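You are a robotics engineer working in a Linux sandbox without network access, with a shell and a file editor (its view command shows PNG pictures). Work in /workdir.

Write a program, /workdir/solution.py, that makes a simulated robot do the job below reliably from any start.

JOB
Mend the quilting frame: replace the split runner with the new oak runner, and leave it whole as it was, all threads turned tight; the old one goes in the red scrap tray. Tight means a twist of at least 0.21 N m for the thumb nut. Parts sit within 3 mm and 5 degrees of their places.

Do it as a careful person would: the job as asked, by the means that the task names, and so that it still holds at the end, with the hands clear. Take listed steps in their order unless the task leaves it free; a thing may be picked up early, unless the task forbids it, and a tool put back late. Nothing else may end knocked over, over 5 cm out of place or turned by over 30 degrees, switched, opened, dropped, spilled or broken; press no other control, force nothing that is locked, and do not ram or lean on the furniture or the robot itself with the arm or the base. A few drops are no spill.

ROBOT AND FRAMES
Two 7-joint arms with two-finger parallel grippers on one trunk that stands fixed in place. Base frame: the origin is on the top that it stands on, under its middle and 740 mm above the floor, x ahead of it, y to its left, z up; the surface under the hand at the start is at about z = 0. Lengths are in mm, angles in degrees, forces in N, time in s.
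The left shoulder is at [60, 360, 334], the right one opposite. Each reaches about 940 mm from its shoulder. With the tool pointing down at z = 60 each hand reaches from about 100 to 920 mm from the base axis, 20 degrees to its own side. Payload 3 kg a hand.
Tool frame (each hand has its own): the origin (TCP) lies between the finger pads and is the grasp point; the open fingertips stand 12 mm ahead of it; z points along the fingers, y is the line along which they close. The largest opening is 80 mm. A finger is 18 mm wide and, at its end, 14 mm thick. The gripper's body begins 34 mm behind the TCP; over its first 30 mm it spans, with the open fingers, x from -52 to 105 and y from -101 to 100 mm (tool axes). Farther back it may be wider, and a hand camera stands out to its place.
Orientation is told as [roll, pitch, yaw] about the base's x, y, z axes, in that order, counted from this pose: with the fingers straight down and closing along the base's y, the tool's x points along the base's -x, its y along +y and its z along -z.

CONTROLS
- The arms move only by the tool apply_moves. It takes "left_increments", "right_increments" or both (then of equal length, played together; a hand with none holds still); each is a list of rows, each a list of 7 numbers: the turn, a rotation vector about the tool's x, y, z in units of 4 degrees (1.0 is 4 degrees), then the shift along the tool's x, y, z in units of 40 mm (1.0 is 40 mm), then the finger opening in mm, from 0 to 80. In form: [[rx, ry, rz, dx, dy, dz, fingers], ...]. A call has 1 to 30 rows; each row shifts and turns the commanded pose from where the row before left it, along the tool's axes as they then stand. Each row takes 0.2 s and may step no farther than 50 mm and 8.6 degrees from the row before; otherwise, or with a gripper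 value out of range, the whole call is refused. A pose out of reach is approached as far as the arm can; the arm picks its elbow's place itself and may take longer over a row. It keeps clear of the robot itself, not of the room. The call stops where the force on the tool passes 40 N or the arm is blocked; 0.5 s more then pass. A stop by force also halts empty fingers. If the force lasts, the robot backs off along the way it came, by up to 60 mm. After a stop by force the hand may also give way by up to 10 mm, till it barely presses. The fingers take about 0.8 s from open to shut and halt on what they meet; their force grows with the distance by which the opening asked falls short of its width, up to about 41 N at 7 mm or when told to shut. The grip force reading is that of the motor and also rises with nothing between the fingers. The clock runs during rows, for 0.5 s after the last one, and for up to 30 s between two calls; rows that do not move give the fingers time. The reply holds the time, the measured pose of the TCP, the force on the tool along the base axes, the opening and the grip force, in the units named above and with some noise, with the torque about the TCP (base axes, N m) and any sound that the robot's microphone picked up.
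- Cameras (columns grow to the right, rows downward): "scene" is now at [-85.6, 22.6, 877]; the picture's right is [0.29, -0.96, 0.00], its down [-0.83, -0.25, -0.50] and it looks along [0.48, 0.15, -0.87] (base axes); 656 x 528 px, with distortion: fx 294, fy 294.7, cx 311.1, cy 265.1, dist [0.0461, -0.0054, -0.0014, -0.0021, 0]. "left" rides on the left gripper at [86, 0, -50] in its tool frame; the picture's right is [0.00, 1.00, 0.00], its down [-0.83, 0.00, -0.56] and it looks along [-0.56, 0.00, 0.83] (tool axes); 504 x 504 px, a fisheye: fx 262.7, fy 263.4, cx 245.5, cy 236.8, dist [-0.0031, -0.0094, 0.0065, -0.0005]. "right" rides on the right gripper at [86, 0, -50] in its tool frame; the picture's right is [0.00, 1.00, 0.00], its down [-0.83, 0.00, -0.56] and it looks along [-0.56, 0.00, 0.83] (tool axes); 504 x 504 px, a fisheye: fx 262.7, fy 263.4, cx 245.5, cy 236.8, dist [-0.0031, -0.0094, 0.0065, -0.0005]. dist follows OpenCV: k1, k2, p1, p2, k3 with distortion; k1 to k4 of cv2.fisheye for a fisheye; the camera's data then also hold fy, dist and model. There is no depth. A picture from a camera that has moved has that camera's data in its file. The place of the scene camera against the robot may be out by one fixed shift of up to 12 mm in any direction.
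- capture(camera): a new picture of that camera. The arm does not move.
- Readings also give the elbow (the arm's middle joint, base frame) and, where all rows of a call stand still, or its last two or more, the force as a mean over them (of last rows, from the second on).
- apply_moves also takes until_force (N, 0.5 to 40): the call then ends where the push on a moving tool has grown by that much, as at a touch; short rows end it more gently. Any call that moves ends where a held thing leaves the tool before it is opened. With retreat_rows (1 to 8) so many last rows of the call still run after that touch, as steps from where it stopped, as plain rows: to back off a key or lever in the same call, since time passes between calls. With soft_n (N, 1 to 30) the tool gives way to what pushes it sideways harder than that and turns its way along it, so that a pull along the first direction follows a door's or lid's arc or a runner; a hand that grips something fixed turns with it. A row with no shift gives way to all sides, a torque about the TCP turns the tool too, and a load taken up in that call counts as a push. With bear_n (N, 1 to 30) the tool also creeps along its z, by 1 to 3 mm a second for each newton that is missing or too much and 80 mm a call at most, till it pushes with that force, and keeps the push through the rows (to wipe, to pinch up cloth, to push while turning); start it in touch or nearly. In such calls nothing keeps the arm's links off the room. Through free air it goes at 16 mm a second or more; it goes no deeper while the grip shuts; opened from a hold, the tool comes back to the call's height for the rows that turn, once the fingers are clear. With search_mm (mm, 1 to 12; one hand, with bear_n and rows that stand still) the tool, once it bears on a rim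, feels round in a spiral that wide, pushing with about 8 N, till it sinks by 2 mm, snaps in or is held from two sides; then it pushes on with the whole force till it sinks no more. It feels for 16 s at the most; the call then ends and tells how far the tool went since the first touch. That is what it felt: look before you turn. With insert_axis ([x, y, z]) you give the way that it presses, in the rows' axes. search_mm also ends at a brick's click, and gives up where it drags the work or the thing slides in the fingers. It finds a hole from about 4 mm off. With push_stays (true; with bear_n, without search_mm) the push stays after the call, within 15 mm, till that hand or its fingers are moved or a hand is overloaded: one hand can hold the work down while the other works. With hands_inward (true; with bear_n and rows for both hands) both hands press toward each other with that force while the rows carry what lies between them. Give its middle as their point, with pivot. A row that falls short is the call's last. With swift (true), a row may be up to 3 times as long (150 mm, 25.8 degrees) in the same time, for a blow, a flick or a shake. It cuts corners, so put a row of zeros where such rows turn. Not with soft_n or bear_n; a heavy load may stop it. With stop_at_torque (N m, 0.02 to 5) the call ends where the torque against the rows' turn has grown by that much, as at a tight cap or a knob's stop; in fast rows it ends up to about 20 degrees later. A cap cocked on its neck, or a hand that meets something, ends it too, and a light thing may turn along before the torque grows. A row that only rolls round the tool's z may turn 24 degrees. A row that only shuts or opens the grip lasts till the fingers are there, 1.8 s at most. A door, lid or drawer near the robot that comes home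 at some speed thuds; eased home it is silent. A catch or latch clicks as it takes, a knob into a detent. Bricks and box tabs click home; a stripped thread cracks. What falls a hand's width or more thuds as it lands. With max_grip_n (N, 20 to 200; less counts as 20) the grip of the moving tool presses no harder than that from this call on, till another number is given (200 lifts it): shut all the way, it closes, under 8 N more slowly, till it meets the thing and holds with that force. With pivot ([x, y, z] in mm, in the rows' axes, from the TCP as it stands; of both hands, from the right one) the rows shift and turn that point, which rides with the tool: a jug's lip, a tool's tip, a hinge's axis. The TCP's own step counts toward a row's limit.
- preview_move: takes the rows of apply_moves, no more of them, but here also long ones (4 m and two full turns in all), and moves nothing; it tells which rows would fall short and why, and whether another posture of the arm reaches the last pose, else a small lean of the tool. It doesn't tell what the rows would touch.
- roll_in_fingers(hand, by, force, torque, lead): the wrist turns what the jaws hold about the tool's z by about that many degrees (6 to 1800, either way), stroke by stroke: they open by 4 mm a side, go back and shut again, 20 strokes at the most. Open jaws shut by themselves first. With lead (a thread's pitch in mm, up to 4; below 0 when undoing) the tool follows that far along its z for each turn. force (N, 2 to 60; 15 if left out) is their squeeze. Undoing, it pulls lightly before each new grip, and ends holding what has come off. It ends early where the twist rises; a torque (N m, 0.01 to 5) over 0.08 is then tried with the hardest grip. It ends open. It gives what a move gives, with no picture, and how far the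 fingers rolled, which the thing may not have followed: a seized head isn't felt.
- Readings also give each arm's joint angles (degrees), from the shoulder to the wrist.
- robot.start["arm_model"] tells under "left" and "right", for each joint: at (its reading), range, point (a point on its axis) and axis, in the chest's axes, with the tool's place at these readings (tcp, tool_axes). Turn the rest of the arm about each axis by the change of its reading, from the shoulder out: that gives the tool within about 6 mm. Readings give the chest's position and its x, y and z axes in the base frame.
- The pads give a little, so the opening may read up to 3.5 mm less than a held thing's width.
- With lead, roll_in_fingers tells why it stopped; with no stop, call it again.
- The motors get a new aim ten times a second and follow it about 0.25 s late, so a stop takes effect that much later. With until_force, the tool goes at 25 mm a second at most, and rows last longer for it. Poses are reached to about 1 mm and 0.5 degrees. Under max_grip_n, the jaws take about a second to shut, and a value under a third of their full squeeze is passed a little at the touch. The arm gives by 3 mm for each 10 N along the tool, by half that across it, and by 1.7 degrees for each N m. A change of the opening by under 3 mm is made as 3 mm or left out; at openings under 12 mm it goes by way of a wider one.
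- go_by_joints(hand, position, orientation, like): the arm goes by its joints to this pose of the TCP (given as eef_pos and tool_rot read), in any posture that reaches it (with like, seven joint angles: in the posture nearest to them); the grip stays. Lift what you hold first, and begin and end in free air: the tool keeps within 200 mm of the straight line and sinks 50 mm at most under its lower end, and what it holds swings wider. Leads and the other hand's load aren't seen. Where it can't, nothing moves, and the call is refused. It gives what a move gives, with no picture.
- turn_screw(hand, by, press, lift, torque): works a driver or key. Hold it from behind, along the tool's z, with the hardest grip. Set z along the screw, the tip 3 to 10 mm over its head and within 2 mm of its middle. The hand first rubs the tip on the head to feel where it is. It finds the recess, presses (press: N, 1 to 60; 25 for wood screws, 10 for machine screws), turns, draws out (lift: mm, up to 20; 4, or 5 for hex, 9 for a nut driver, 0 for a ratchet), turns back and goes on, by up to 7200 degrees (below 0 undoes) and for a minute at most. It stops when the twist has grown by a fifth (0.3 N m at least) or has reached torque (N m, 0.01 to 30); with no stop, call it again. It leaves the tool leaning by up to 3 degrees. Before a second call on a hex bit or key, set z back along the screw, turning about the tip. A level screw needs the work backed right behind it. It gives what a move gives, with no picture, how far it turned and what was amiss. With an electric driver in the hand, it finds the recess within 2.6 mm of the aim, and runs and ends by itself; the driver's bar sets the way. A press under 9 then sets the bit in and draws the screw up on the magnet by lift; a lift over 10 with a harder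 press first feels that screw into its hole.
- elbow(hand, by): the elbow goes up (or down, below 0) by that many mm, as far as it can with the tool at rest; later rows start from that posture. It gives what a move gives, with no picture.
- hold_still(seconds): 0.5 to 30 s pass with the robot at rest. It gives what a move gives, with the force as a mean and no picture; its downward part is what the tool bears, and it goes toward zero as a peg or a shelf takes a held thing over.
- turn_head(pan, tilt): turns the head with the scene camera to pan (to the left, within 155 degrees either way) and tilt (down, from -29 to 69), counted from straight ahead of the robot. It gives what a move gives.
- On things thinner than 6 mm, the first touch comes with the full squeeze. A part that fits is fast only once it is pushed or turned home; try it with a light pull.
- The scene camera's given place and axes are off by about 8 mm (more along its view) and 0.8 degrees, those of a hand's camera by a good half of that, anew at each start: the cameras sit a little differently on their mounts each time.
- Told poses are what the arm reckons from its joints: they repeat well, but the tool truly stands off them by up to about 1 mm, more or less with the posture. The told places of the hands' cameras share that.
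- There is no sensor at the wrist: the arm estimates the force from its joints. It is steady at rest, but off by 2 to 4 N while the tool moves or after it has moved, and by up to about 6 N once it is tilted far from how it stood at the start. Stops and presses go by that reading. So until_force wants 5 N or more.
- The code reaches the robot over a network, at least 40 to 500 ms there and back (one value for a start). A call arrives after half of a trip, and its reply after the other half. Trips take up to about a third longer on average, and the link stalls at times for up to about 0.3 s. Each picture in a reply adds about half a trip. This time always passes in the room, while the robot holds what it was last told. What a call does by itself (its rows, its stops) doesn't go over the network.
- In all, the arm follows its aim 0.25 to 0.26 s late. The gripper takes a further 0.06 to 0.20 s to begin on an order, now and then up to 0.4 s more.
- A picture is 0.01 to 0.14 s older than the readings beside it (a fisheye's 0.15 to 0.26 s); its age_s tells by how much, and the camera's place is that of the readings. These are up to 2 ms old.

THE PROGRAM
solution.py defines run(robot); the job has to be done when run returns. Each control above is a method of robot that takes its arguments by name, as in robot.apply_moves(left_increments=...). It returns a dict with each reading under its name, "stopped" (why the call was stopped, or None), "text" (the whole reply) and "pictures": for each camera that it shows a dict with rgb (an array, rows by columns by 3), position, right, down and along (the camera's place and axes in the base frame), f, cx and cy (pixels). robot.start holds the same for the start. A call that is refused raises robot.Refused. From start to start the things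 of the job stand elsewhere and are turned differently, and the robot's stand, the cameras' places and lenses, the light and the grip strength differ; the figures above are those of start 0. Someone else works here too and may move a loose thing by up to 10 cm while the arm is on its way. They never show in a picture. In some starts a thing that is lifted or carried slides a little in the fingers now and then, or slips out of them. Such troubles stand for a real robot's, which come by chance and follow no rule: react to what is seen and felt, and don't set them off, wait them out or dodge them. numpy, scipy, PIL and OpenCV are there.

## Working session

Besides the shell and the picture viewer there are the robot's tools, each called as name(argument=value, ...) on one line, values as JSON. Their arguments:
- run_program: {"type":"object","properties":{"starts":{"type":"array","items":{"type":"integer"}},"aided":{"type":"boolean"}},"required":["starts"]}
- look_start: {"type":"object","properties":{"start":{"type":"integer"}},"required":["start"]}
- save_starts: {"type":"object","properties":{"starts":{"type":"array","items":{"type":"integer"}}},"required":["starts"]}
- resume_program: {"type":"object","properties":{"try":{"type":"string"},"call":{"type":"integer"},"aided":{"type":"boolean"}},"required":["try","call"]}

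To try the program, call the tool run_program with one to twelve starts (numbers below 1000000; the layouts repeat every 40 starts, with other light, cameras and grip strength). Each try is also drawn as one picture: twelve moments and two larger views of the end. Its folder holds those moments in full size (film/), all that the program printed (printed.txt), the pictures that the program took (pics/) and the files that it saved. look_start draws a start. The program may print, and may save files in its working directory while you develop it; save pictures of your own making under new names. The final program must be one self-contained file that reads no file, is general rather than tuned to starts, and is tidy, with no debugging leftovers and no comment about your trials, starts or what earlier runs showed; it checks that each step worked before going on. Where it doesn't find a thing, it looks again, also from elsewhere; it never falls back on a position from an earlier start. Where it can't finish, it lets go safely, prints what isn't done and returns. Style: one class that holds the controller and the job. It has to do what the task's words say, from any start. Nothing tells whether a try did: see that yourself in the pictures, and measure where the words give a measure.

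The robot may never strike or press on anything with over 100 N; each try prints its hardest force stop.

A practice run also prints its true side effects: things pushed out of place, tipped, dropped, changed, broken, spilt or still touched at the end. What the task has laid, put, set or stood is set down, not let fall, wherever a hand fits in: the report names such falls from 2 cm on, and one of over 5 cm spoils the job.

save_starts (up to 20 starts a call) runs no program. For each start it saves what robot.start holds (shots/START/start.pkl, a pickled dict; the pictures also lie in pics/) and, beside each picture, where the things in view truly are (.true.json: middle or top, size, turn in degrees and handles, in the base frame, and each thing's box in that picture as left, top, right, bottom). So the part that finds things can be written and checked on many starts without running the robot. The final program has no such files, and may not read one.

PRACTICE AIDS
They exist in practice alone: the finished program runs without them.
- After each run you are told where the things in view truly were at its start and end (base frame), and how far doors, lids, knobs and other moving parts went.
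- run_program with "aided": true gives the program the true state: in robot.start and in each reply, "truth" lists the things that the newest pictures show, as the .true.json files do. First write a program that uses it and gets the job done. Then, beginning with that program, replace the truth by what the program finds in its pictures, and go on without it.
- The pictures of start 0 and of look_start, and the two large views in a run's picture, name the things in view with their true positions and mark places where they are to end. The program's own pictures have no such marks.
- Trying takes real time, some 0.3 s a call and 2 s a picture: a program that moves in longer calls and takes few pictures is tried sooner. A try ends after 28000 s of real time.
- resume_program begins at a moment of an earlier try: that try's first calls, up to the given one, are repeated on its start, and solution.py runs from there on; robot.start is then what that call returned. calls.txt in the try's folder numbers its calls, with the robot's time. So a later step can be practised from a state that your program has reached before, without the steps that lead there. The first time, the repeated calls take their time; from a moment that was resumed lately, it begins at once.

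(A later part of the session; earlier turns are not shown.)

```bash
cd /workdir/dev; cat src/a_vision.py
```

```text
"""Mends the quilting frame: exchanges its split runner for the new oak one.

Lengths are in mm and angles in degrees. A pose is a 4 x 4 matrix. A part's origin is the middle
of its underside, with x along its length. A hand's origin is the TCP, with z up the wrist, y along
the closing line of the fingers and the camera on the side of -x.
"""
from itertools import islice, product
from types import SimpleNamespace

import cv2
import numpy as np
from scipy.spatial.transform import Rotation

SIDES = (1, -1)
STUD_X, STUD_Y = 125.0, 78.0
FOOT_TOP, RUNNER_TOP, STRETCHER_TOP, STUD_TOP = 50.0, 68.0, 82.0, 96.0


# ---------------------------------------------------------------- poses

def pose(x=0.0, y=0.0, z=0.0, yaw=0.0, pitch=0.0, roll=0.0):
    matrix = np.eye(4)
    matrix[:3, :3] = Rotation.from_euler('xyz', [roll, pitch, yaw], degrees=True).as_matrix()
    matrix[:3, 3] = x, y, z
    return matrix


def nudge(change):
    """The pose of a shift and a rotation vector, given as six numbers."""
    matrix = np.eye(4)
    matrix[:3, :3] = cv2.Rodrigues(np.radians(np.asarray(change[3:6], float)))[0]
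    matrix[:3, 3] = change[:3]
    return matrix


def difference(first, second):
    """The six numbers of the nudge that takes the first pose to the second."""
    step = np.linalg.inv(first) @ second
    return np.r_[step[:3, 3], Rotation.from_matrix(step[:3, :3]).as_rotvec(degrees=True)]


def carry(matrix, points):
    return np.asarray(points, float) @ matrix[:3, :3].T + matrix[:3, 3]


def heading(matrix):
    return np.degrees(np.arctan2(matrix[1, 0], matrix[0, 0]))


def wrap(angle, period=360.0):
    return (angle + period / 2) % period - period / 2


def unit(vectors):
    return vectors / (np.linalg.norm(vectors, axis=-1, keepdims=True) + 1e-9)


# ---------------------------------------------------------------- shapes
# An edge sample is a row: point (0:3), tangent (3:6), direction across the edge (6:9), whether
# that side is known to be the brighter one (9), distance to the next like edge (10), weight (11).

def line(start, end, across, bright=0, grain=14.0, weight=1.0):
    start, end = np.array(start, float), np.array(end, float)
    count = max(3, int(np.linalg.norm(end - start) / 5))
    points = start + np.outer((np.arange(count) + 0.5) / count, end - start)
    return np.c_[points, np.tile([*unit(end - start), *across, bright, grain, weight], (count, 1))]


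def ring(x, y, z, radius, bright=0, weight=1.0, count=14):
    angle = np.arange(count) * 2 * np.pi / count
    out = np.c_[np.cos(angle), np.sin(angle), np.zeros(count)]
    return np.c_[[x, y, z] + radius * out, np.cross([0, 0, 1], out), out,
                 np.tile([bright, 2 * radius, weight], (count, 1))]


def rectangle(half_x, half_y, z, x=0.0, **style):
    sides = [line([x - half_x, s * half_y, z], [x + half_x, s * half_y, z], [0, -s, 0], **style) for s in SIDES]
    ends = [line([x + s * half_x, -half_y, z], [x + s * half_x, half_y, z], [-s, 0, 0], **style) for s in SIDES]
    return np.vstack(sides + ends)


def moved(matrix, edges):
    return np.c_[carry(matrix, edges[:, :3]), edges[:, 3:6] @ matrix[:3, :3].T,
                 edges[:, 6:9] @ matrix[:3, :3].T, edges[:, 9:]]


def solid(half_x, half_y, bottom, top, x=0.0, y=0.0, axis=None):
    """A box, or a cylinder along the axis with that index."""
    return SimpleNamespace(middle=np.array([x, y, (bottom + top) / 2]), axis=axis,
                           half=np.array([half_x, half_y, (top - bottom) / 2]))


def shape(edges, solids, roll=0):
    """A thing as it rests: upright, rolled by 90 so that its top faces -y, or rolled by 180."""
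    half = np.max([np.abs(body.middle) + body.half for body in solids], 0) * [1, 1, 0.5]
    return SimpleNamespace(edges=np.vstack(edges), solids=solids, half=half, height=2 * half[2], roll=roll,
                           round=solids[0].axis == 2, depth=15.0 if half[2] < 8.5 else 2 * half[2] + 1)


def bar_shapes(half_x, half_y, height, holes, tape, **style):
    """A bar upright, on its side and, if that looks different, upside down."""
    def box(half_y, height, **top):
        return [rectangle(half_x, half_y, height, **top), rectangle(half_x, half_y, 0, weight=0.2)]

    flanks = [moved(pose(0, height / 2, half_y, roll=90), marks) for marks in holes + tape]
    flanks += [moved(pose(0, -height / 2, half_y, roll=-90), marks) for marks in holes]
    body = [solid(half_x, half_y, 0, height)]
    shapes = [shape(box(half_y, height, **style) + holes + tape, body),
              shape(box(height / 2, 2 * half_y) + flanks, [solid(half_x, height / 2, 0, 2 * half_y)], 90)]
    return shapes + [shape(box(half_y, height) + holes, body, 180)] * bool(tape)


def runner_shapes(whole):
    tape = [rectangle(100, 10, 18.2, bright=1, grain=10.0)]
    tape += [line([-98, s * (6 + t), 18.2], [98, s * (6 + t), 18.2], [0, s * t, 0], 1, 2.0, 0.4)
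             for s in SIDES for t in SIDES]
    if whole:
        tape += [ring(30.67 * k, 0, 18.2, 1.7, bright=1, weight=0.6, count=8) for k in range(-3, 4)]
    return bar_shapes(150, 15, 18, [ring(s * STUD_X, 0, 18, 4.8, bright=1) for s in SIDES], tape, weight=0.4)


def nut_shapes():
    """A thumb nut upright, on its rim and upside down; its head is 12 thick and has a boss under it."""
    def head(z, **style):
        return ring(0, 0, z, 13.7, count=24, **style)

    hole, boss = ring(0, 0, 16, 4.3, bright=1), ring(0, 0, 16, 8.8)
    rims = np.vstack([moved(pose(0, y, 13.7, roll=90), edges) for y, edges in
                      [(8, head(16)), (8, head(4)), (24, boss)]])
    rims[:, 6:9] = unit(rims[:, 6:9] + np.outer(np.sign(rims[:, 1]), [0, 1, 0]))
    holes = [moved(pose(0, 8 * s, 13.7, roll=90 * s), hole) for s in SIDES]
    return [shape([head(16), hole], [solid(13.7, 13.7, 0, 16, axis=2)]),
            shape([rims] + holes, [solid(13.7, 6, 0, 27.4, 0, -2, 1), solid(8.8, 2, 4.9, 22.5, 0, 6, 1)], 90),
            shape([head(12), head(0, weight=0.5), hole, boss],
                  [solid(13.7, 13.7, 0, 12, axis=2), solid(8.8, 8.8, 12, 16, axis=2)], 180)]


def stand_shape():
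    edges = [line([-107, s * 14.7, 28], [107, s * 14.7, 28], [0, s, 0], weight=0.5) for s in SIDES]
    solids = [solid(107, 14.7, 10, 28)]
    for s in SIDES:
        edges.append(rectangle(17.5, 112, 0, s * STUD_X, weight=0.3))
        edges += [line([s * x, -96, FOOT_TOP], [s * x, 96, FOOT_TOP], [1, 0, 0], weight=0.5) for x in (107.5, 142.5)]
        solids += [solid(17.5, 96, 0, FOOT_TOP, s * STUD_X), solid(17.5, 112, 0, 36, s * STUD_X)]
        for t in SIDES:
            edges.append(ring(s * STUD_X, t * STUD_Y, STUD_TOP - 0.5, 3.5, weight=1.5, count=10))
            solids.append(solid(4, 4, FOOT_TOP, STUD_TOP - 1, s * STUD_X, t * STUD_Y, 2))
    return shape(edges, solids)


STAND = stand_shape()
RUNNERS, SPLIT_RUNNERS, NUTS = runner_shapes(True), runner_shapes(False), nut_shapes()
STRETCHERS = bar_shapes(112, 14, 14, [ring(x, 0, 14, 4.7, bright=1, weight=1.5) for x in (-78, -26, 26, 78)], [],
                        bright=1)
RUNNER, STRETCHER, NUT = RUNNERS[0], STRETCHERS[0], NUTS[0]
TRAY = shape([rectangle(172.5, 45, 22), rectangle(172.5, 45, 0, weight=0.5)], [solid(172.5, 45, 0, 22)])
LEAFLET_SOLIDS = [solid(218, 102 - 12.5 * k, 0, 45 * (k + 1), 0, 12.5 * k) for k in range(6)]


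def on_leaflet(across, up):
    """Points of the leaflet's sheet, which leans back over its foot."""
    across, up = (a.ravel() for a in np.broadcast_arrays(across, up))
    return np.c_[across, up * 150 / 297 - 96.5, up * 265 / 297]


def hand_solids(opening):
    """What of a hand stands in its own camera's view."""
    solids = [solid(44, 105, 33, 100, 8)]
    for s in SIDES:
        solids += [solid(12, 12, -14, 14, 0, s * (opening / 2 + 10)), solid(14, 24, 8, 40, 0, s * (opening / 2 + 26))]
    return solids


# ---------------------------------------------------------------- pictures

def project(view, points, camera=None):
    camera = view.camera if camera is None else camera
    x, y, z = np.moveaxis((points - camera[:3, 3]) @ camera[:3, :3], -1, 0)
    lens = view.lens
    k = lens['dist']
    if lens['model'] == 'fisheye':
        radius = np.hypot(x, y) + 1e-9
        angle = np.arctan2(radius, z)
        scale = angle * np.polyval([k[3], k[2], k[1], k[0], 1], angle ** 2) / radius
        u, v = x * scale, y * scale
    else:
        a, b = x / np.maximum(z, 1.0), y / np.maximum(z, 1.0)
        r2 = np.minimum(a * a + b * b, 3.0)
        scale = np.polyval([k[4], k[1], k[0], 1], r2)
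        u = a * scale + 2 * k[2] * a * b + k[3] * (r2 + 2 * a * a)
        v = b * scale + 2 * k[3] * a * b + k[2] * (r2 + 2 * b * b)
    return np.stack([lens['f'] * u + lens['cx'], lens['fy'] * v + lens['cy']], -1)


def view_of(picture, correction):
    told = np.eye(4)
    told[:3] = np.c_[picture['right'], picture['down'], picture['along'], picture['position']]
    image = cv2.GaussianBlur(picture['rgb'].astype(np.float32), (0, 0), 0.6)
    usable = np.zeros(image.shape[:2], np.uint8)
    usable[3:-3, 3:-3] = 1
    if picture['model'] == 'fisheye':
        v, u = np.indices(usable.shape)
        usable[np.hypot(u - picture['cx'], v - picture['cy']) > 1.08 * picture['f']] = 0
    return SimpleNamespace(lens=picture, image=image, usable=usable, told=told, camera=told @ nudge(correction),
                           blocks=[])


def sample(image, pixels, mode=cv2.INTER_LINEAR):
    return cv2.remap(image, pixels.astype(np.float32), None, mode)


def hidden(eye, points, matrix, solids, margin):
    """Which points have one of the solids between them and the eye."""
    inverse = np.linalg.inv(matrix)
    local = carry(inverse, points)
    ray = carry(inverse, eye) - local
    ray[np.abs(ray) < 1e-6] = 1e-6
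    blocked = np.zeros(len(points), bool)
    for body in solids:
        start, half = local - body.middle, body.half + margin
        first, second = (-half - start) / ray, (half - start) / ray
        enter = np.minimum(first, second).max(1).clip(0)
        leave = np.maximum(first, second).min(1).clip(None, 1)
        hit = enter < leave
        if body.axis is not None:
            offset, way = np.delete(start, body.axis, 1), np.delete(ray, body.axis, 1)
            nearest = np.clip(-(offset * way).sum(1) / (way ** 2).sum(1), enter, leave)
            hit &= np.linalg.norm(offset + nearest[:, None] * way, axis=1) < half[0]
        blocked |= hit
    return blocked


def outline(form, eye):
    """A shape's edges, with the flanks of its cylinders as seen from the eye."""
    edges = [form.edges]
    for body in form.solids:
        if body.axis is not None:
            side = unit(np.cross(eye - body.middle, np.eye(3)[body.axis]))
            reach = np.eye(3)[body.axis] * (body.half - 1)
            for s in SIDES:
                flank = body.middle + s * body.half[0] * side
                edges += [line(flank - reach, flank + reach, s * side, 0, 2 * body.half[0], 1.5)]
    return np.vstack(edges)


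def seen_edges(view, model, where):
    """The edges of a model, a list of (shape, pose), that the view can show; in the model's axes."""
    eye = view.camera[:3, 3]
    placed = [(form, where @ seat) for form, seat in model]
    found = []
    for index, (form, matrix) in enumerate(placed):
        edges = outline(form, carry(np.linalg.inv(matrix), eye))
        points = carry(matrix, edges[:, :3])
        blocked = sample(view.usable, project(view, points)[None], cv2.INTER_NEAREST)[0] == 0
        for other, (other_form, other_matrix) in enumerate(placed):
            blocked |= hidden(eye, points, other_matrix, other_form.solids, -0.3 if other == index else 0.8)
        for solids, other_matrix in view.blocks:
            blocked |= hidden(eye, points, other_matrix, solids, 0.8)
        found.append(moved(model[index][1], edges[~blocked]))
    return np.vstack(found)


def match(view, model, where, reach):
    """Looks across each edge, up to reach away, for where the picture has it."""
    edges = seen_edges(view, model, where)
    world = moved(where, edges)
    pixels = project(view, world[:, :3])
    tangent = unit(project(view, world[:, :3] + 0.2 * world[:, 3:6]) - pixels)
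    normal = tangent[:, ::-1] * [1, -1]
    across = ((project(view, world[:, :3] + 0.2 * world[:, 6:9]) - pixels) * normal).sum(1) / 0.2
    normal *= np.sign(across)[:, None]
    scale = view.lens['f'] / np.linalg.norm(world[:, :3] - view.camera[:3, 3], axis=1)
    window = np.clip(reach * scale, 1.5, 14.0)
    keep = np.abs(across) * edges[:, 10] > np.maximum(2.2, 1.2 * window)
    edges, pixels, tangent, normal, window = (a[keep] for a in (edges, pixels, tangent, normal, window))
    found = SimpleNamespace(view=view, points=edges[:, :3], normal=normal, pixels=pixels, window=window,
                            due=edges[:, 11], weight=edges[:, 11])
    if not keep.any():
        return found
    steps = np.arange(-2 * int(window.max() + 2), 2 * int(window.max() + 2) + 1) / 2
    track = pixels[:, None] + steps[:, None] * normal[:, None]
    spread = np.clip(edges[:, 10] * scale[keep] / 12, 0.3, 1.5)[:, None, None] * tangent[:, None]
    profile = sum(sample(view.image, track + k * spread, cv2.INTER_CUBIC) for k in (-1, 0, 1)) / 3
    slope, steps = profile[:, 2:] - profile[:, :-2], steps[1:-1]
    strength = np.where(edges[:, 9:10] > 0, slope.mean(2).clip(0), np.sqrt((slope ** 2).mean(2)))
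    peak = (strength[:, 1:-1] >= strength[:, :-2]) & (strength[:, 1:-1] > strength[:, 2:])
    contrast = strength / (profile[:, 1:-1].mean(2).clip(0) + 25)
    nearness = (1 - (steps[1:-1] / (window[:, None] + 0.75)) ** 2).clip(0)
    merit = peak * np.sqrt(contrast[:, 1:-1]) * nearness
    rows, best = np.arange(len(edges)), merit.argmax(1) + 1
    before, at, after = (strength[rows, best + k] for k in (-1, 0, 1))
    offset = steps[best] + 0.25 * np.clip((after - before) / (2 * at - before - after + 1e-6), -1, 1)
    found.pixels = pixels + offset[:, None] * normal
    found.weight = edges[:, 11] * (merit.max(1) > 0) * np.clip((contrast[rows, best] - 0.015) / 0.06, 0, 1)
    return found


def solve(matches, where, prior, spread, correction=None):
    """Robust least squares for the pose that the matches show, and for the camera's correction if given."""
    def misfit(values):
        matrix = where @ nudge(values)
        cameras = [m.view.camera if correction is None else m.view.told @ nudge(values[6:]) for m in matches]
        return np.concatenate([((project(m.view, carry(matrix, m.points), camera) - m.pixels) * m.normal).sum(1)
                               for m, camera in zip(matches, cameras)])

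    weight, due, window = (np.concatenate([getattr(m, key) for m in matches]) for key in ('weight', 'due', 'window'))
    values = np.zeros(6) if correction is None else np.r_[np.zeros(6), correction]
    bias = np.r_[difference(prior, where), np.zeros(len(values) - 6)]
    stiffness = 1 / np.r_[spread, [6, 6, 6, 1, 1, 1]][:len(values)] ** 2
    errors = misfit(values)
    jacobian = np.array([(misfit(values + 0.01 * e) - errors) / 0.01 for e in np.eye(len(values))]).T
    for tolerance in (2.0, 1.0, 0.5, 0.3, 0.2, 0.2):
        trust = weight / (1 + (errors / (tolerance * window)) ** 2)
        normal_matrix = (jacobian.T * trust) @ jacobian + np.diag(stiffness)
        values = values - np.linalg.solve(normal_matrix, jacobian.T @ (trust * errors) + stiffness * (bias + values))
        errors = misfit(values)
    agreeing = (weight / (1 + (errors / 0.9) ** 4)).sum()
    return SimpleNamespace(pose=where @ nudge(values), correction=values[6:], score=agreeing / (due.sum() + 3),
                           support=agreeing, doubt=np.sqrt(np.diag(np.linalg.inv(normal_matrix))))


def fit(views, model, start, spread, reaches=(4, 4, 2, 2, 1, 1), prior=None):
    """Draws a model's pose onto the edges in the views; spread is how far each of its six numbers may go."""
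    result = SimpleNamespace(pose=start)
    for reach in reaches:
        matches = [match(view, model, result.pose, reach) for view in views]
        result = solve(matches, result.pose, start if prior is None else prior, spread)
    return result


def plan_view(view, middle, half, cell, z):
    """The picture as seen from straight above at height z, rows along y and columns along x; and where it is known."""
    axis = np.arange(-half, half + 1) * cell
    points = np.stack([*np.meshgrid(middle[0] + axis, middle[1] + axis), np.full((len(axis),) * 2, float(z))], -1)
    pixels = project(view, points)
    known = sample(view.usable, pixels, cv2.INTER_NEAREST) > 0
    for solids, matrix in view.blocks:
        coarse = points[::4, ::4]
        blocked = hidden(view.camera[:3, 3], coarse.reshape(-1, 3), matrix, solids, 1.0).reshape(coarse.shape[:2])
        known &= ~np.kron(blocked, np.ones((4, 4), bool))[:len(axis), :len(axis)]
    scale = view.lens['f'] / np.linalg.norm(view.camera[:3, 3] - [*middle[:2], z])
    image = cv2.GaussianBlur(view.image, (0, 0), max(0.1, 0.4 * cell * scale - 0.3))
    return sample(image, pixels), known


def edge_channels(image, known):
    """Per cell, the way in which it gets brighter, and the doubled angle of its colour edge."""
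    level = np.log(cv2.GaussianBlur(image, (0, 0), 0.7) + 25)
    dx, dy = cv2.Sobel(level, cv2.CV_32F, 1, 0) / 8, cv2.Sobel(level, cv2.CV_32F, 0, 1) / 8
    bright = np.dstack([dx.mean(2), dy.mean(2)])
    bright /= np.sqrt((bright ** 2).sum(2, keepdims=True) + 0.07 ** 2)
    doubled = np.dstack([(dx * dx - dy * dy).mean(2), (2 * dx * dy).mean(2)])
    doubled /= (dx * dx + dy * dy).mean(2, keepdims=True) + 0.05 ** 2
    return np.dstack([bright, doubled]) * known[..., None]


def search(view, model, middle, radius, yaws, cell, count=3):
    """The likeliest level poses of a model within radius of middle, at middle's height."""
    overhead, zenith = [], np.array([0, 0, 1e5])
    for form, seat in model:
        edges = moved(seat, outline(form, zenith))
        edges = edges[(edges[:, 10] >= 1.5 * cell) & (edges[:, 11] >= 0.4) & (np.hypot(edges[:, 5], edges[:, 8]) < 0.9)]
        for other_form, other_seat in model:
            edges = edges[~hidden(zenith, edges[:, :3], other_seat, other_form.solids, -0.3)]
        overhead.append(edges)
    edges = np.vstack(overhead)
    border, half = int(np.linalg.norm(edges[:, :2], axis=1).max() / cell + 2), int(radius / cell)
    levels, level_of = np.unique(edges[:, 2].round(), return_inverse=True)
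    channels = [edge_channels(*plan_view(view, middle, half + border, cell, middle[2] + z)) for z in levels]
    size = cv2.getOptimalDFTSize(2 * (half + border) + 1)
    padding = ((0, size - len(channels[0])),) * 2
    spectra = {(level, k): cv2.dft(np.pad(channels[level][..., k].astype(np.float32), padding))
               for level in range(len(levels)) for k in range(4)}
    best = np.full((2 * half + 1,) * 2, -np.inf)
    best_yaw = np.zeros_like(best)
    for yaw in yaws:
        turned = moved(pose(yaw=yaw), edges)
        column, row = (np.round(turned[:, :2] / cell).astype(int) + border).T
        nx, ny, signed = turned[:, 6], turned[:, 7], turned[:, 9]
        wanted = np.c_[nx * signed, ny * signed, (nx * nx - ny * ny) * (1 - signed), 2 * nx * ny * (1 - signed)]
        total = np.zeros((size, size), np.float32)
        for (level, k), spectrum in spectra.items():
            amount = wanted[:, k] * turned[:, 11] * (level_of == level)
            if amount.any():
                kernel = np.zeros((size, size), np.float32)
                np.add.at(kernel, (row, column), amount)
                total += cv2.mulSpectrums(spectrum, cv2.dft(kernel), 0, conjB=True)
        score = cv2.idft(total, flags=cv2.DFT_REAL_OUTPUT | cv2.DFT_SCALE)[:len(best), :len(best)]
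        best_yaw[score > best] = yaw
        best = np.maximum(best, score)
    found = []
    rows, columns = np.indices(best.shape)
    for _ in range(count):
        row, column = np.unravel_index(best.argmax(), best.shape)
        found.append(pose(middle[0] + (column - half) * cell, middle[1] + (row - half) * cell, middle[2],
                          best_yaw[row, column]))
        best[np.hypot(rows - row, columns - column) * cell < 15] = -np.inf
    return found


def find_leaflet(view):
    """The pose of the standing leaflet, a sheet with print on it that is brighter than its surroundings; or None."""
    def read(image, points):
        flat = (points[:, 0] + 1j * points[:, 1]) * np.exp(1j * np.radians(places[:, 2:]))
        world = np.dstack([places[:, :1] + flat.real, places[:, 1:2] + flat.imag, points[:, 2] + 0 * flat.real])
        return cv2.remap(image, project(view, world).astype(np.float32), None, cv2.INTER_LINEAR,
                         borderMode=cv2.BORDER_REPLICATE)

    def rim(outside):
        across, up = np.linspace(-190, 190, 9), np.linspace(20, 277, 7)
        return np.vstack([on_leaflet(across, -outside), on_leaflet(across, 297 + outside),
                          on_leaflet(-210 - outside, up), on_leaflet(210 + outside, up)])

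    level = np.log(view.image[..., 2] + 10)
    paper = cv2.morphologyEx(level, cv2.MORPH_CLOSE, cv2.getStructuringElement(cv2.MORPH_ELLIPSE, (15, 15)))
    ground = cv2.morphologyEx(paper, cv2.MORPH_OPEN, cv2.getStructuringElement(cv2.MORPH_ELLIPSE, (21, 21)))
    ink = cv2.GaussianBlur((ground - level).clip(0, 0.5) * (ground - np.median(ground)).clip(0, 0.5), (0, 0), 4)
    inside = on_leaflet(*np.meshgrid(np.linspace(-180, 180, 7), np.linspace(30, 260, 5)))
    places = np.array(list(product(range(-200, 1001, 40), range(-700, 801, 40), range(0, 360, 15))), float)
    x, y = (view.camera[:2, 3] - places[:, :2]).T
    places = places[y * np.cos(np.radians(places[:, 2])) - x * np.sin(np.radians(places[:, 2])) < 200]
    for step in (40, 20, 10, 5, 2.5):
        contrast = (read(paper, rim(-step - 5)) - read(paper, rim(step + 5))) / 0.3
        score = contrast.clip(0, 1).mean(1) * (read(ink, inside) / 0.08).clip(0, 1).mean(1)
        best = places[np.argsort(-score)[:60]]
        around = np.array(list(product((-1, 0, 1), repeat=3))) * [0.5, 0.5, 0.1875] * step
        places = np.unique((best[:, None] + around).reshape(-1, 3), axis=0)
    return pose(*best[0, :2], 0, best[0, 2]) if score.max() > 0.15 else None
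```

```bash
cd /workdir/dev; cat src/c_debug.py src/d_drop.py s_job.py s_mech.py build_drop.sh; cat rp.py ed.py
```

```text
# ======== debug wrapper (development only)
import pickle as _pk, traceback as _tb, time as _tm
np.set_printoptions(precision=2, suppress=True, linewidth=220)
_LOG = dict(calls=[], looks=[])
_depth = [0]
_TR = []
_print = print
def print(*a):
    _TR.append(' '.join(map(str, a)))
    if a and isinstance(a[0], str) and (a[0].startswith(('Setback', 'Not done', 'The frame', 'Traceback')) or ' holds ' in a[0]):
        _seen[a[0]] = _seen.get(a[0], 0) + 1
        if _seen[a[0]] <= 2 or a[0].startswith('Not'): _print(a[0][:200] if not a[0].startswith('Trace') else a[0][-900:])
_seen = {}
def _p(T): return 'None' if T is None else '(%.1f %.1f %.1f y%.1f)' % (*T[:3, 3], heading(T))
def _s(a):
    if isinstance(a, np.ndarray) and a.shape == (4, 4): return _p(a)
    if isinstance(a, SimpleNamespace):
        if hasattr(a, 'name'): return a.name
        if hasattr(a, 'image'): return 'view'
        if hasattr(a, 'score'): return 'fit%s s%.2f n%.0f d%.2f' % (_p(a.pose), a.score, a.support, a.doubt[:2].max())
        if hasattr(a, 'cost'): return '%s %s c%.1f' % (a.hand, _p(a.tool), a.cost)
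        return 'ns'
    if isinstance(a, (float, np.floating)): return '%.2f' % a
    if isinstance(a, (list, tuple)): return '[' + ','.join(_s(x) for x in a[:4]) + ']'
    if callable(a): return 'f'
    return str(a)
def _wrap(name, extra=None, enter=False):
    old = getattr(FrameMender, name)
    def new(self, *a, **k):
        pre = '%7.1f #%-4d' % (self.state['time_s'], len(_LOG['calls'])) + ' ' * _depth[0]
        if enter: print(pre + '>' + name, *[_s(x) for x in a])
        _depth[0] += 1
        try: r = old(self, *a, **k)
        finally: _depth[0] -= 1
        pre = '%7.1f #%-4d' % (self.state['time_s'], len(_LOG['calls'])) + ' ' * _depth[0]
        print(pre + name, *([] if enter else [_s(x) for x in a if not isinstance(x, list)]), '->', _s(r), extra(self, r, *a) if extra else '')
        return r
    setattr(FrameMender, name, new)
def _hand(self, r, h, *a): return '%s F%s w%.1f' % (_p(self.tool(h)), self.state[h + '_contact_force'], self.state[h + '_grip_width'])
for _n in 'transfer calibrate sight survey slide put_on lay_down take tighten find_lost'.split(): _wrap(_n, enter=True)
for _n in 'recognise see_mounted sits plan_slides see_loose redness held_twist'.split(): _wrap(_n)
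_wrap('see_frame', lambda s, r, *a: _p(s.stand))
_wrap('studs', lambda s, r, *a: difference(s.stand, r))
_wrap('keep_spot', lambda s, r, t, *a: _p(t.spot))
_wrap('follow', lambda s, r, v, t: '%s looks %s' % (difference(pose(yaw=round(heading(t.grip) / 180) * 180), t.grip), difference(pose(yaw=round(heading(t.looks) / 180) * 180), t.looks)))
_wrap('settle', lambda s, r, h, t: difference(s.tool(h), t))
_wrap('see_leaflet', lambda s, r, *a: _p(s.leaflet)); _wrap('circle_down', _hand); _wrap('draw_off', lambda s, r, h, *a: _hand(s, r, h)); _wrap('enter', lambda s, r, h, *a: 'top %.1f' % carry(s.tool(h) @ s.held[h].grip, 0.8 * footprint(s.held[h].form))[:, 2].max())
_wrap('touch_down', _hand); _wrap('unscrew', _hand); _wrap('let_go', _hand)
_wrap('stroke', lambda s, r, h, *a: _hand(s, r, h) + ' g%.0f T%.2f q%.0f' % (s.state[h + '_grasp_force'], s.state[h + '_ft_torque'][2], s.state[h + '_joint angles'][6]))
_oc = FrameMender.call
def _call(self, name, **k):
    try: r = _oc(self, name, **k)
    except Exception as e:
        print('REFUSED', name, {a: b for a, b in k.items() if 'incr' not in a}, e); raise
    d = dict(r)
    if d.get('pictures'): d['pictures'] = {c: {**p, 'rgb': cv2.imencode('.png', p['rgb'])[1]} for c, p in d['pictures'].items()}
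    snap = dict(stand=self.stand, corr=dict(self.correction), mount=dict(self.mount), maps=None,
                parts=[{a: b for a, b in vars(t).items() if a != 'form'} for t in self.parts]) if name == 'capture' else None
    _LOG['calls'].append((name, k, d, snap))
    snd = [l for l in r.get('text', '').split('\n') if 'sound' in l.lower() or 'heard' in l.lower()]
    if (r.get('stopped') and 'until_force' not in k) or snd: print('%7.1f #%-4d  !!' % (self.state['time_s'], len(_LOG['calls'])), name, r.get('stopped'), snd)
    return r
FrameMender.call = _call
def run(robot):
    _LOG['start'] = dict(robot.start); m = FrameMender(robot)
    try: m.work()
    except Exception: print(_tb.format_exc())
    _LOG['maps'] = None if m.maps is None else vars(m.maps)
    _pk.dump(_LOG, open('log.pkl', 'wb'))
    print('END', m.state['time_s'], 'calls', len(_LOG['calls']), 'corr', m.correction)
    open('trace.txt', 'w').write('\n'.join(_TR) + '\n')


# ======== drop harness (development only)
for _n in 'pass_over set_upright sight_frame'.split(): _wrap(_n, enter=True)
_wrap('by_joints', lambda s, r, h, *a: str(np.round(s.state[h + '_joint angles']))) if VERBOSE else None
def _truth(self, thing):
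    r = self.robot.capture(camera='scene') if False else self.state
    name = {'thumb': 'thumb nut', 'new': 'oak runner', 'split': 'split runner', 'stretcher': 'frame stretcher'}[thing.name.split()[0]]
    c = [t for t in r.get('truth', {}).get('things', []) if t['name'] == name] if isinstance(r.get('truth'), dict) else [t for t in r.get('truth', []) if t['name'] == name]
    if not c: return 'no truth'
    mid = carry(thing.pose, [0, 0, thing.form.half[2]])
    t = min(c, key=lambda t: np.linalg.norm(np.array(t['centre']) - mid))
    return 'mid %s truth %s size %s yaw %s tilt %s err %.1f' % (mid.round(), t['centre'], t['size'], t['yaw'], t['tilt'], np.linalg.norm(np.array(t['centre']) - mid))
_fl = FrameMender.find_lost
_oc2 = FrameMender.candidates
def _cand(self, views, thing, middle):
    c = sorted(_oc2(self, views, thing, middle), key=lambda f: -f.score ** 2 * f.support)
    if c:
        rest = [f for f in c if f.form is not c[0].form or apart(f.pose, c[0].pose) > 0.3 * c[0].form.half[0] + 10]
        print('CAND', ['r%d %s' % (f.form.roll, _s(f)) for f in c[:1] + rest[:1]])
    return c
FrameMender.candidates = _cand
def _find_lost(self, thing):
    _fl(self, thing)
    print('FOUND #%d' % len(_LOG['calls']), thing.name, 'roll', thing.form.roll, _p(thing.pose), Rotation.from_matrix(thing.pose[:3, :3]).as_euler('xyz', degrees=True)[:2].round(), _truth(self, thing))
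FrameMender.find_lost = _find_lost
_take = FrameMender.take
_dropped = {}
def _drop(self, hand, thing, target, mode, rng):
    print('DROP #%d' % len(_LOG['calls']), thing.name, target, mode)
    if mode == 'flip':
        hand = self.pass_over(hand)
        thing.form = thing.forms[-1]
        self.lay_down(hand, 'spot')
        thing.form, thing.lost = thing.forms[0], True
        raise RuntimeError('test flip')
    if mode == 'side':
        self.keep_spot(thing)
        if self.on_map('inland', thing.spot[None, :3, 3])[0] < 130: mode = 'plain'
    if mode == 'side':
        goal = self.best_goal(hand, thing.grip, self.goals(thing, 'spot'), self.obstacles([thing]))[1]
        tool = raised(goal @ np.linalg.inv(thing.grip), 175)
        if thing.form.round:
            st = self.station(hand, tool); st[3] = 0; st[2] = 150
            self.travel(hand, self.at_station(hand, st))
            self.shift(hand, [0, 0, 0, 0, -rng.uniform(55, 75), 0])
        else:
            self.travel(hand, tool)
            self.shift(hand, [0, 0, 0, rng.choice([-1, 1]) * rng.uniform(45, 55), 0, 0])
    else:
        here = self.tool(hand)
        if target == 'spot': self.keep_spot(thing)
        there = self.best_goal(hand, thing.grip, self.goals(thing, target), self.obstacles([thing]))[1] @ np.linalg.inv(thing.grip)
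        a, b = self.station(hand, here), self.station(hand, raised(there, 150))
        st = a + rng.uniform(0, 1) * (b - a)
        self.travel(hand, self.at_station(hand, st))
        self.shift(hand, [0, 0, 0, *(rng.uniform(-1, 1, 2) * ([20, 20] if thing.form.round else [20, 5])), 0])
    self.pause(hand, 50)
def _take2(self, thing, target):
    hand = _take(self, thing, target)
    rng = self.__dict__.setdefault('rng', np.random.default_rng(int(abs(self.robot.start['left_eef_pos'][0]) * 10 + abs(self.robot.start['right_eef_pos'][1]) * 1000)))
    if thing.form.roll: return hand
    key = (thing.name, target)
    todo = _dropped.setdefault(key, list(SCHEDULE(thing, target, rng)))
    if todo: _drop(self, hand, thing, target, todo.pop(0), rng)
    return hand
FrameMender.take = _take2
VERBOSE = False
def SCHEDULE(thing, target, rng):
    if thing.name == 'new runner': return ['plain'] if rng.random() < .6 else ['side', 'plain']
    if thing.forms is NUTS: return [rng.choice(['plain', 'plain', 'side'])] if rng.random() < 0.3 else []
    return ['plain'] if rng.random() < 0.35 else []
_os = FrameMender.steps
FrameMender.steps = lambda self: [s for s in _os(self) if not s[0].startswith('tighten')]
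_oa = FrameMender.attempt
FrameMender.attempt = lambda self, m, *a, times=5: _oa(self, m, *a, times=times)
VERBOSE = True
def SCHEDULE(thing, target, rng):
    return ['flip', 'side'] if thing.forms is not NUTS else ['flip', 'side', 'side']
def _steps(self):
    return [('find', self.prepare, ()), ('new', self.transfer, (self.new, 'spot')), ('nut', self.transfer, (self.nuts[0], 'spot'))]
FrameMender.steps = _steps
#!/bin/bash
# $1: file with VERBOSE, SCHEDULE and optional overrides
cd /workdir/dev; cat src/a_vision.py src/b_job.py src/c_debug.py $1 src/d_drop.py > ../solution.py
python3 -m py_compile ../solution.py && rm -rf ../__pycache__ && wc -l ../solution.py
"""replay helpers: R = Run('008_start43'); R.view(55); R.mender(55)"""
import pickle, glob, numpy as np, cv2, types, sys
from types import SimpleNamespace
src = open('/workdir/dev/src/a_vision.py').read() + open('/workdir/dev/src/b_job.py').read()
ns = {}
exec(compile(src, 'sol', 'exec'), ns)
globals().update({k: v for k, v in ns.items() if not k.startswith('__')})
np.set_printoptions(precision=2, suppress=True, linewidth=200)
def P(T): return 'None' if T is None else '(%.1f %.1f %.1f y%.1f)' % (*T[:3, 3], heading(T))
def F(r): return 'fit%s s%.2f n%.0f' % (P(r.pose), r.score, r.support)
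class Run:
    def __init__(s, name):
        s.dir = '/workdir/runs/' + name
        s.log = pickle.load(open(s.dir + '/log.pkl', 'rb'))
        s.calls = s.log['calls']
    def captures(s, cam=None):
        return [i + 1 for i, c in enumerate(s.calls) if c[0] == 'capture' and (cam is None or c[1]['camera'] == cam)]
    def state(s, n):
        st = dict(s.log['start'])
        for c in s.calls[:n]: st.update(c[2])
        return st
    def pic(s, n):
        name, k, d, snap = s.calls[n - 1]
        p = dict(d['pictures'][k['camera']]); p['rgb'] = cv2.imdecode(p['rgb'], 1)
        return k['camera'], p
    def mender(s, n):
        """a FrameMender in the state of capture call n (1-based), and the view"""
        m = FrameMender(SimpleNamespace(start=s.log['start']))
        m.state = s.state(n)
        name, k, d, snap = s.calls[n - 1]
        m.stand = snap['stand']; m.correction = dict(snap['corr']); m.mount = dict(snap['mount'])
        for t, v in zip(m.parts, snap['parts']):
            vars(t).update(v)
        cam, p = s.pic(n)
        view = view_of(p, m.correction[cam])
        m.calibrated = {h for h in HANDS if m.correction[h].any()}
        if s.log.get('maps'): m.maps = SimpleNamespace(**s.log['maps'])
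        if cam != 'scene':
            view.hand = view.told @ np.linalg.inv(m.mount[cam])
            m.bias[cam] = np.linalg.inv(m.reading(cam)) @ view.hand
            view.blocks = [(hand_solids(m.state[cam + '_grip_width']), view.hand)]
            for t in m.parts:
                if t.grip is not None:
                    m.held[cam] = t
        view.name = cam
        return m, view
def draw(view, items=(), scale=2, crop=None):
    img = cv2.resize(view.lens['rgb'], None, fx=scale, fy=scale, interpolation=cv2.INTER_CUBIC)[..., ::-1].copy()
    cols = [(0, 255, 0), (255, 0, 255), (255, 255, 0), (0, 255, 255)]
    for (model, where), col in zip(items, cols):
        e = moved(where, seen_edges(view, model, where))
        for u, v in project(view, e[:, :3]):
            cv2.circle(img, (int(((u + .5) * scale - .5) * 16), int(((v + .5) * scale - .5) * 16)), 16, col, -1, cv2.LINE_AA, 4)
    if crop: img = img[crop[1] * scale:crop[3] * scale, crop[0] * scale:crop[2] * scale]
    return img
def label(img, t):
    cv2.putText(img, str(t), (4, 16), cv2.FONT_HERSHEY_SIMPLEX, 0.55, (0, 0, 0), 3); cv2.putText(img, str(t), (4, 16), cv2.FONT_HERSHEY_SIMPLEX, 0.55, (255, 255, 255), 1); return img
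def sheet(imgs, cols, path='/workdir/dev/out.png'):
    h = max(i.shape[0] for i in imgs); w = max(i.shape[1] for i in imgs)
    imgs = [np.pad(i, ((0, h - i.shape[0]), (0, w - i.shape[1]), (0, 0))) for i in imgs]
    while len(imgs) % cols: imgs.append(np.zeros_like(imgs[0]))
    cv2.imwrite(path, np.vstack([np.hstack(imgs[i:i + cols]) for i in range(0, len(imgs), cols)]))
ONE = lambda form: [(form, np.eye(4))]
class Ed:
    def __init__(e, path='/workdir/dev/src/b_job.py'): e.path = path; e.s = open(path).read()
    def rep(e, old, new):
        assert e.s.count(old) == 1, (e.s.count(old), old)
        e.s = e.s.replace(old, new)
    def cut(e, start, end, new):
        assert e.s.count(start) == 1, (e.s.count(start), start)
        a = e.s.index(start); b = e.s.index(end, a)
        e.s = e.s[:a] + new + e.s[b:]
    def __enter__(e): return e
    def __exit__(e, t, *a):
        if t is None: open(e.path, 'w').write(e.s)
```

```bash
cd /workdir/runs/015_start5; grep -a -n -E "DROP|FOUND|Setback|!!|>transfer|see_frame view -> False" trace.txt | head -70
```

```text
50:  110.5 #52  >transfer thumb nut 1 spot
80:  223.1 #85  >transfer thumb nut 2 spot
101:DROP #118 thumb nut 2 spot plain
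103:  324.0 #121   !! apply_moves None ['heard: thud']
105:Setback: thumb nut 2 slipped out of the fingers.
106:  325.2 #122 >transfer thumb nut 2 spot
114:FOUND #131 thumb nut 2 roll 0 (558.5 169.8 0.1 y0.6) [ 2. -1.] mid [558. 169.   8.] truth [558.0, 168.0, 8.0] size [28.0, 28.0, 16.0] yaw 115.0 tilt 0 err 1.5
122:Setback: the right arm found no way.
123:  390.0 #141 >transfer thumb nut 2 spot
151:  467.1 #187 >transfer thumb nut 3 spot
172:DROP #223 thumb nut 3 spot side
174:  578.4 #226   !! apply_moves None ['heard: thud']
176:Setback: thumb nut 3 slipped out of the fingers.
177:  579.6 #227 >transfer thumb nut 3 spot
185:FOUND #239 thumb nut 3 roll 180 (591.7 98.4 -0.8 y-0.1) [0. 1.] no truth
228:  774.6 #324 >transfer thumb nut 4 spot
258:  892.1 #370 >transfer stretcher 1 spot
277:  944.2 #405 >transfer stretcher 2 spot
287:DROP #427 stretcher 2 spot plain
290:Setback: stretcher 2 slipped out of the fingers.
291:  983.1 #431 >transfer stretcher 2 spot
299:FOUND #440 stretcher 2 roll 0 (463.0 409.2 41.9 y4.4) [-4. 21.] mid [465. 410.  48.] truth [465.0, 410.0, 48.0] size [224.0, 28.0, 14.0] yaw 4.0 tilt 22 err 0.6
319: 1078.3 #478 >transfer split runner tray
322: 1085.7 #483   see_frame view -> False (462.6 402.0 0.0 y-73.2)
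330: 1104.3 #493   see_frame view -> False (462.6 402.0 -0.3 y-73.2)
338: 1123.1 #503   see_frame view -> False (462.5 401.6 -0.2 y-73.2)
346: 1141.8 #513   see_frame view -> False (462.8 401.9 0.1 y-73.2)
375: 1219.5 #562 >transfer new runner seat
386:DROP #578 new runner seat side
388: 1253.5 #581   !! apply_moves None ['heard: thud']
390:Setback: new runner slipped out of the fingers.
391: 1254.7 #582 >transfer new runner seat
402:FOUND #592 new runner roll 180 (318.8 34.1 11.3 y17.3) [-2. -4.] mid [318.  34.  20.] truth [318.0, 34.0, 21.0] size [300.0, 30.0, 18.0] yaw 17.0 tilt 175 err 0.8
422:Setback: there was no bare ground under new runner.
423: 1400.2 #648 >transfer new runner seat
427: 1403.8 #651   see_frame view -> False (462.5 402.1 0.5 y-73.3)
430: 1407.4 #654   see_frame view -> False (462.5 402.1 0.5 y-73.3)
436: 1416.0 #661   see_frame view -> False (462.2 401.7 -0.6 y-73.1)
437:Setback: the frame has moved.
438: 1416.0 #661 >transfer new runner seat
442: 1421.6 #665   see_frame view -> False (462.2 401.7 -0.6 y-73.1)
445: 1425.3 #668   see_frame view -> False (462.2 401.7 -0.6 y-73.1)
451: 1433.8 #675   see_frame view -> False (462.5 401.7 -0.3 y-73.1)
452:Setback: the frame has moved.
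453: 1433.8 #675 >transfer new runner seat
457: 1439.5 #679   see_frame view -> False (462.5 401.7 -0.3 y-73.1)
460: 1443.1 #682   see_frame view -> False (462.5 401.7 -0.3 y-73.1)
466: 1451.5 #689   see_frame view -> False (462.4 401.8 -0.7 y-73.1)
467:Setback: the frame has moved.
468: 1451.5 #689 >transfer new runner spot
475:Setback: there was no bare ground under new runner.
476: 1476.6 #700 >transfer new runner spot
481: 1497.2 #707   !! apply_moves None ['heard: thud']
483: 1498.7 #708   !! apply_moves None ['heard: thud, thud']
508:FOUND #738 new runner roll 0 (603.8 473.6 40.4 y145.3) [-2. -5.] no truth
```

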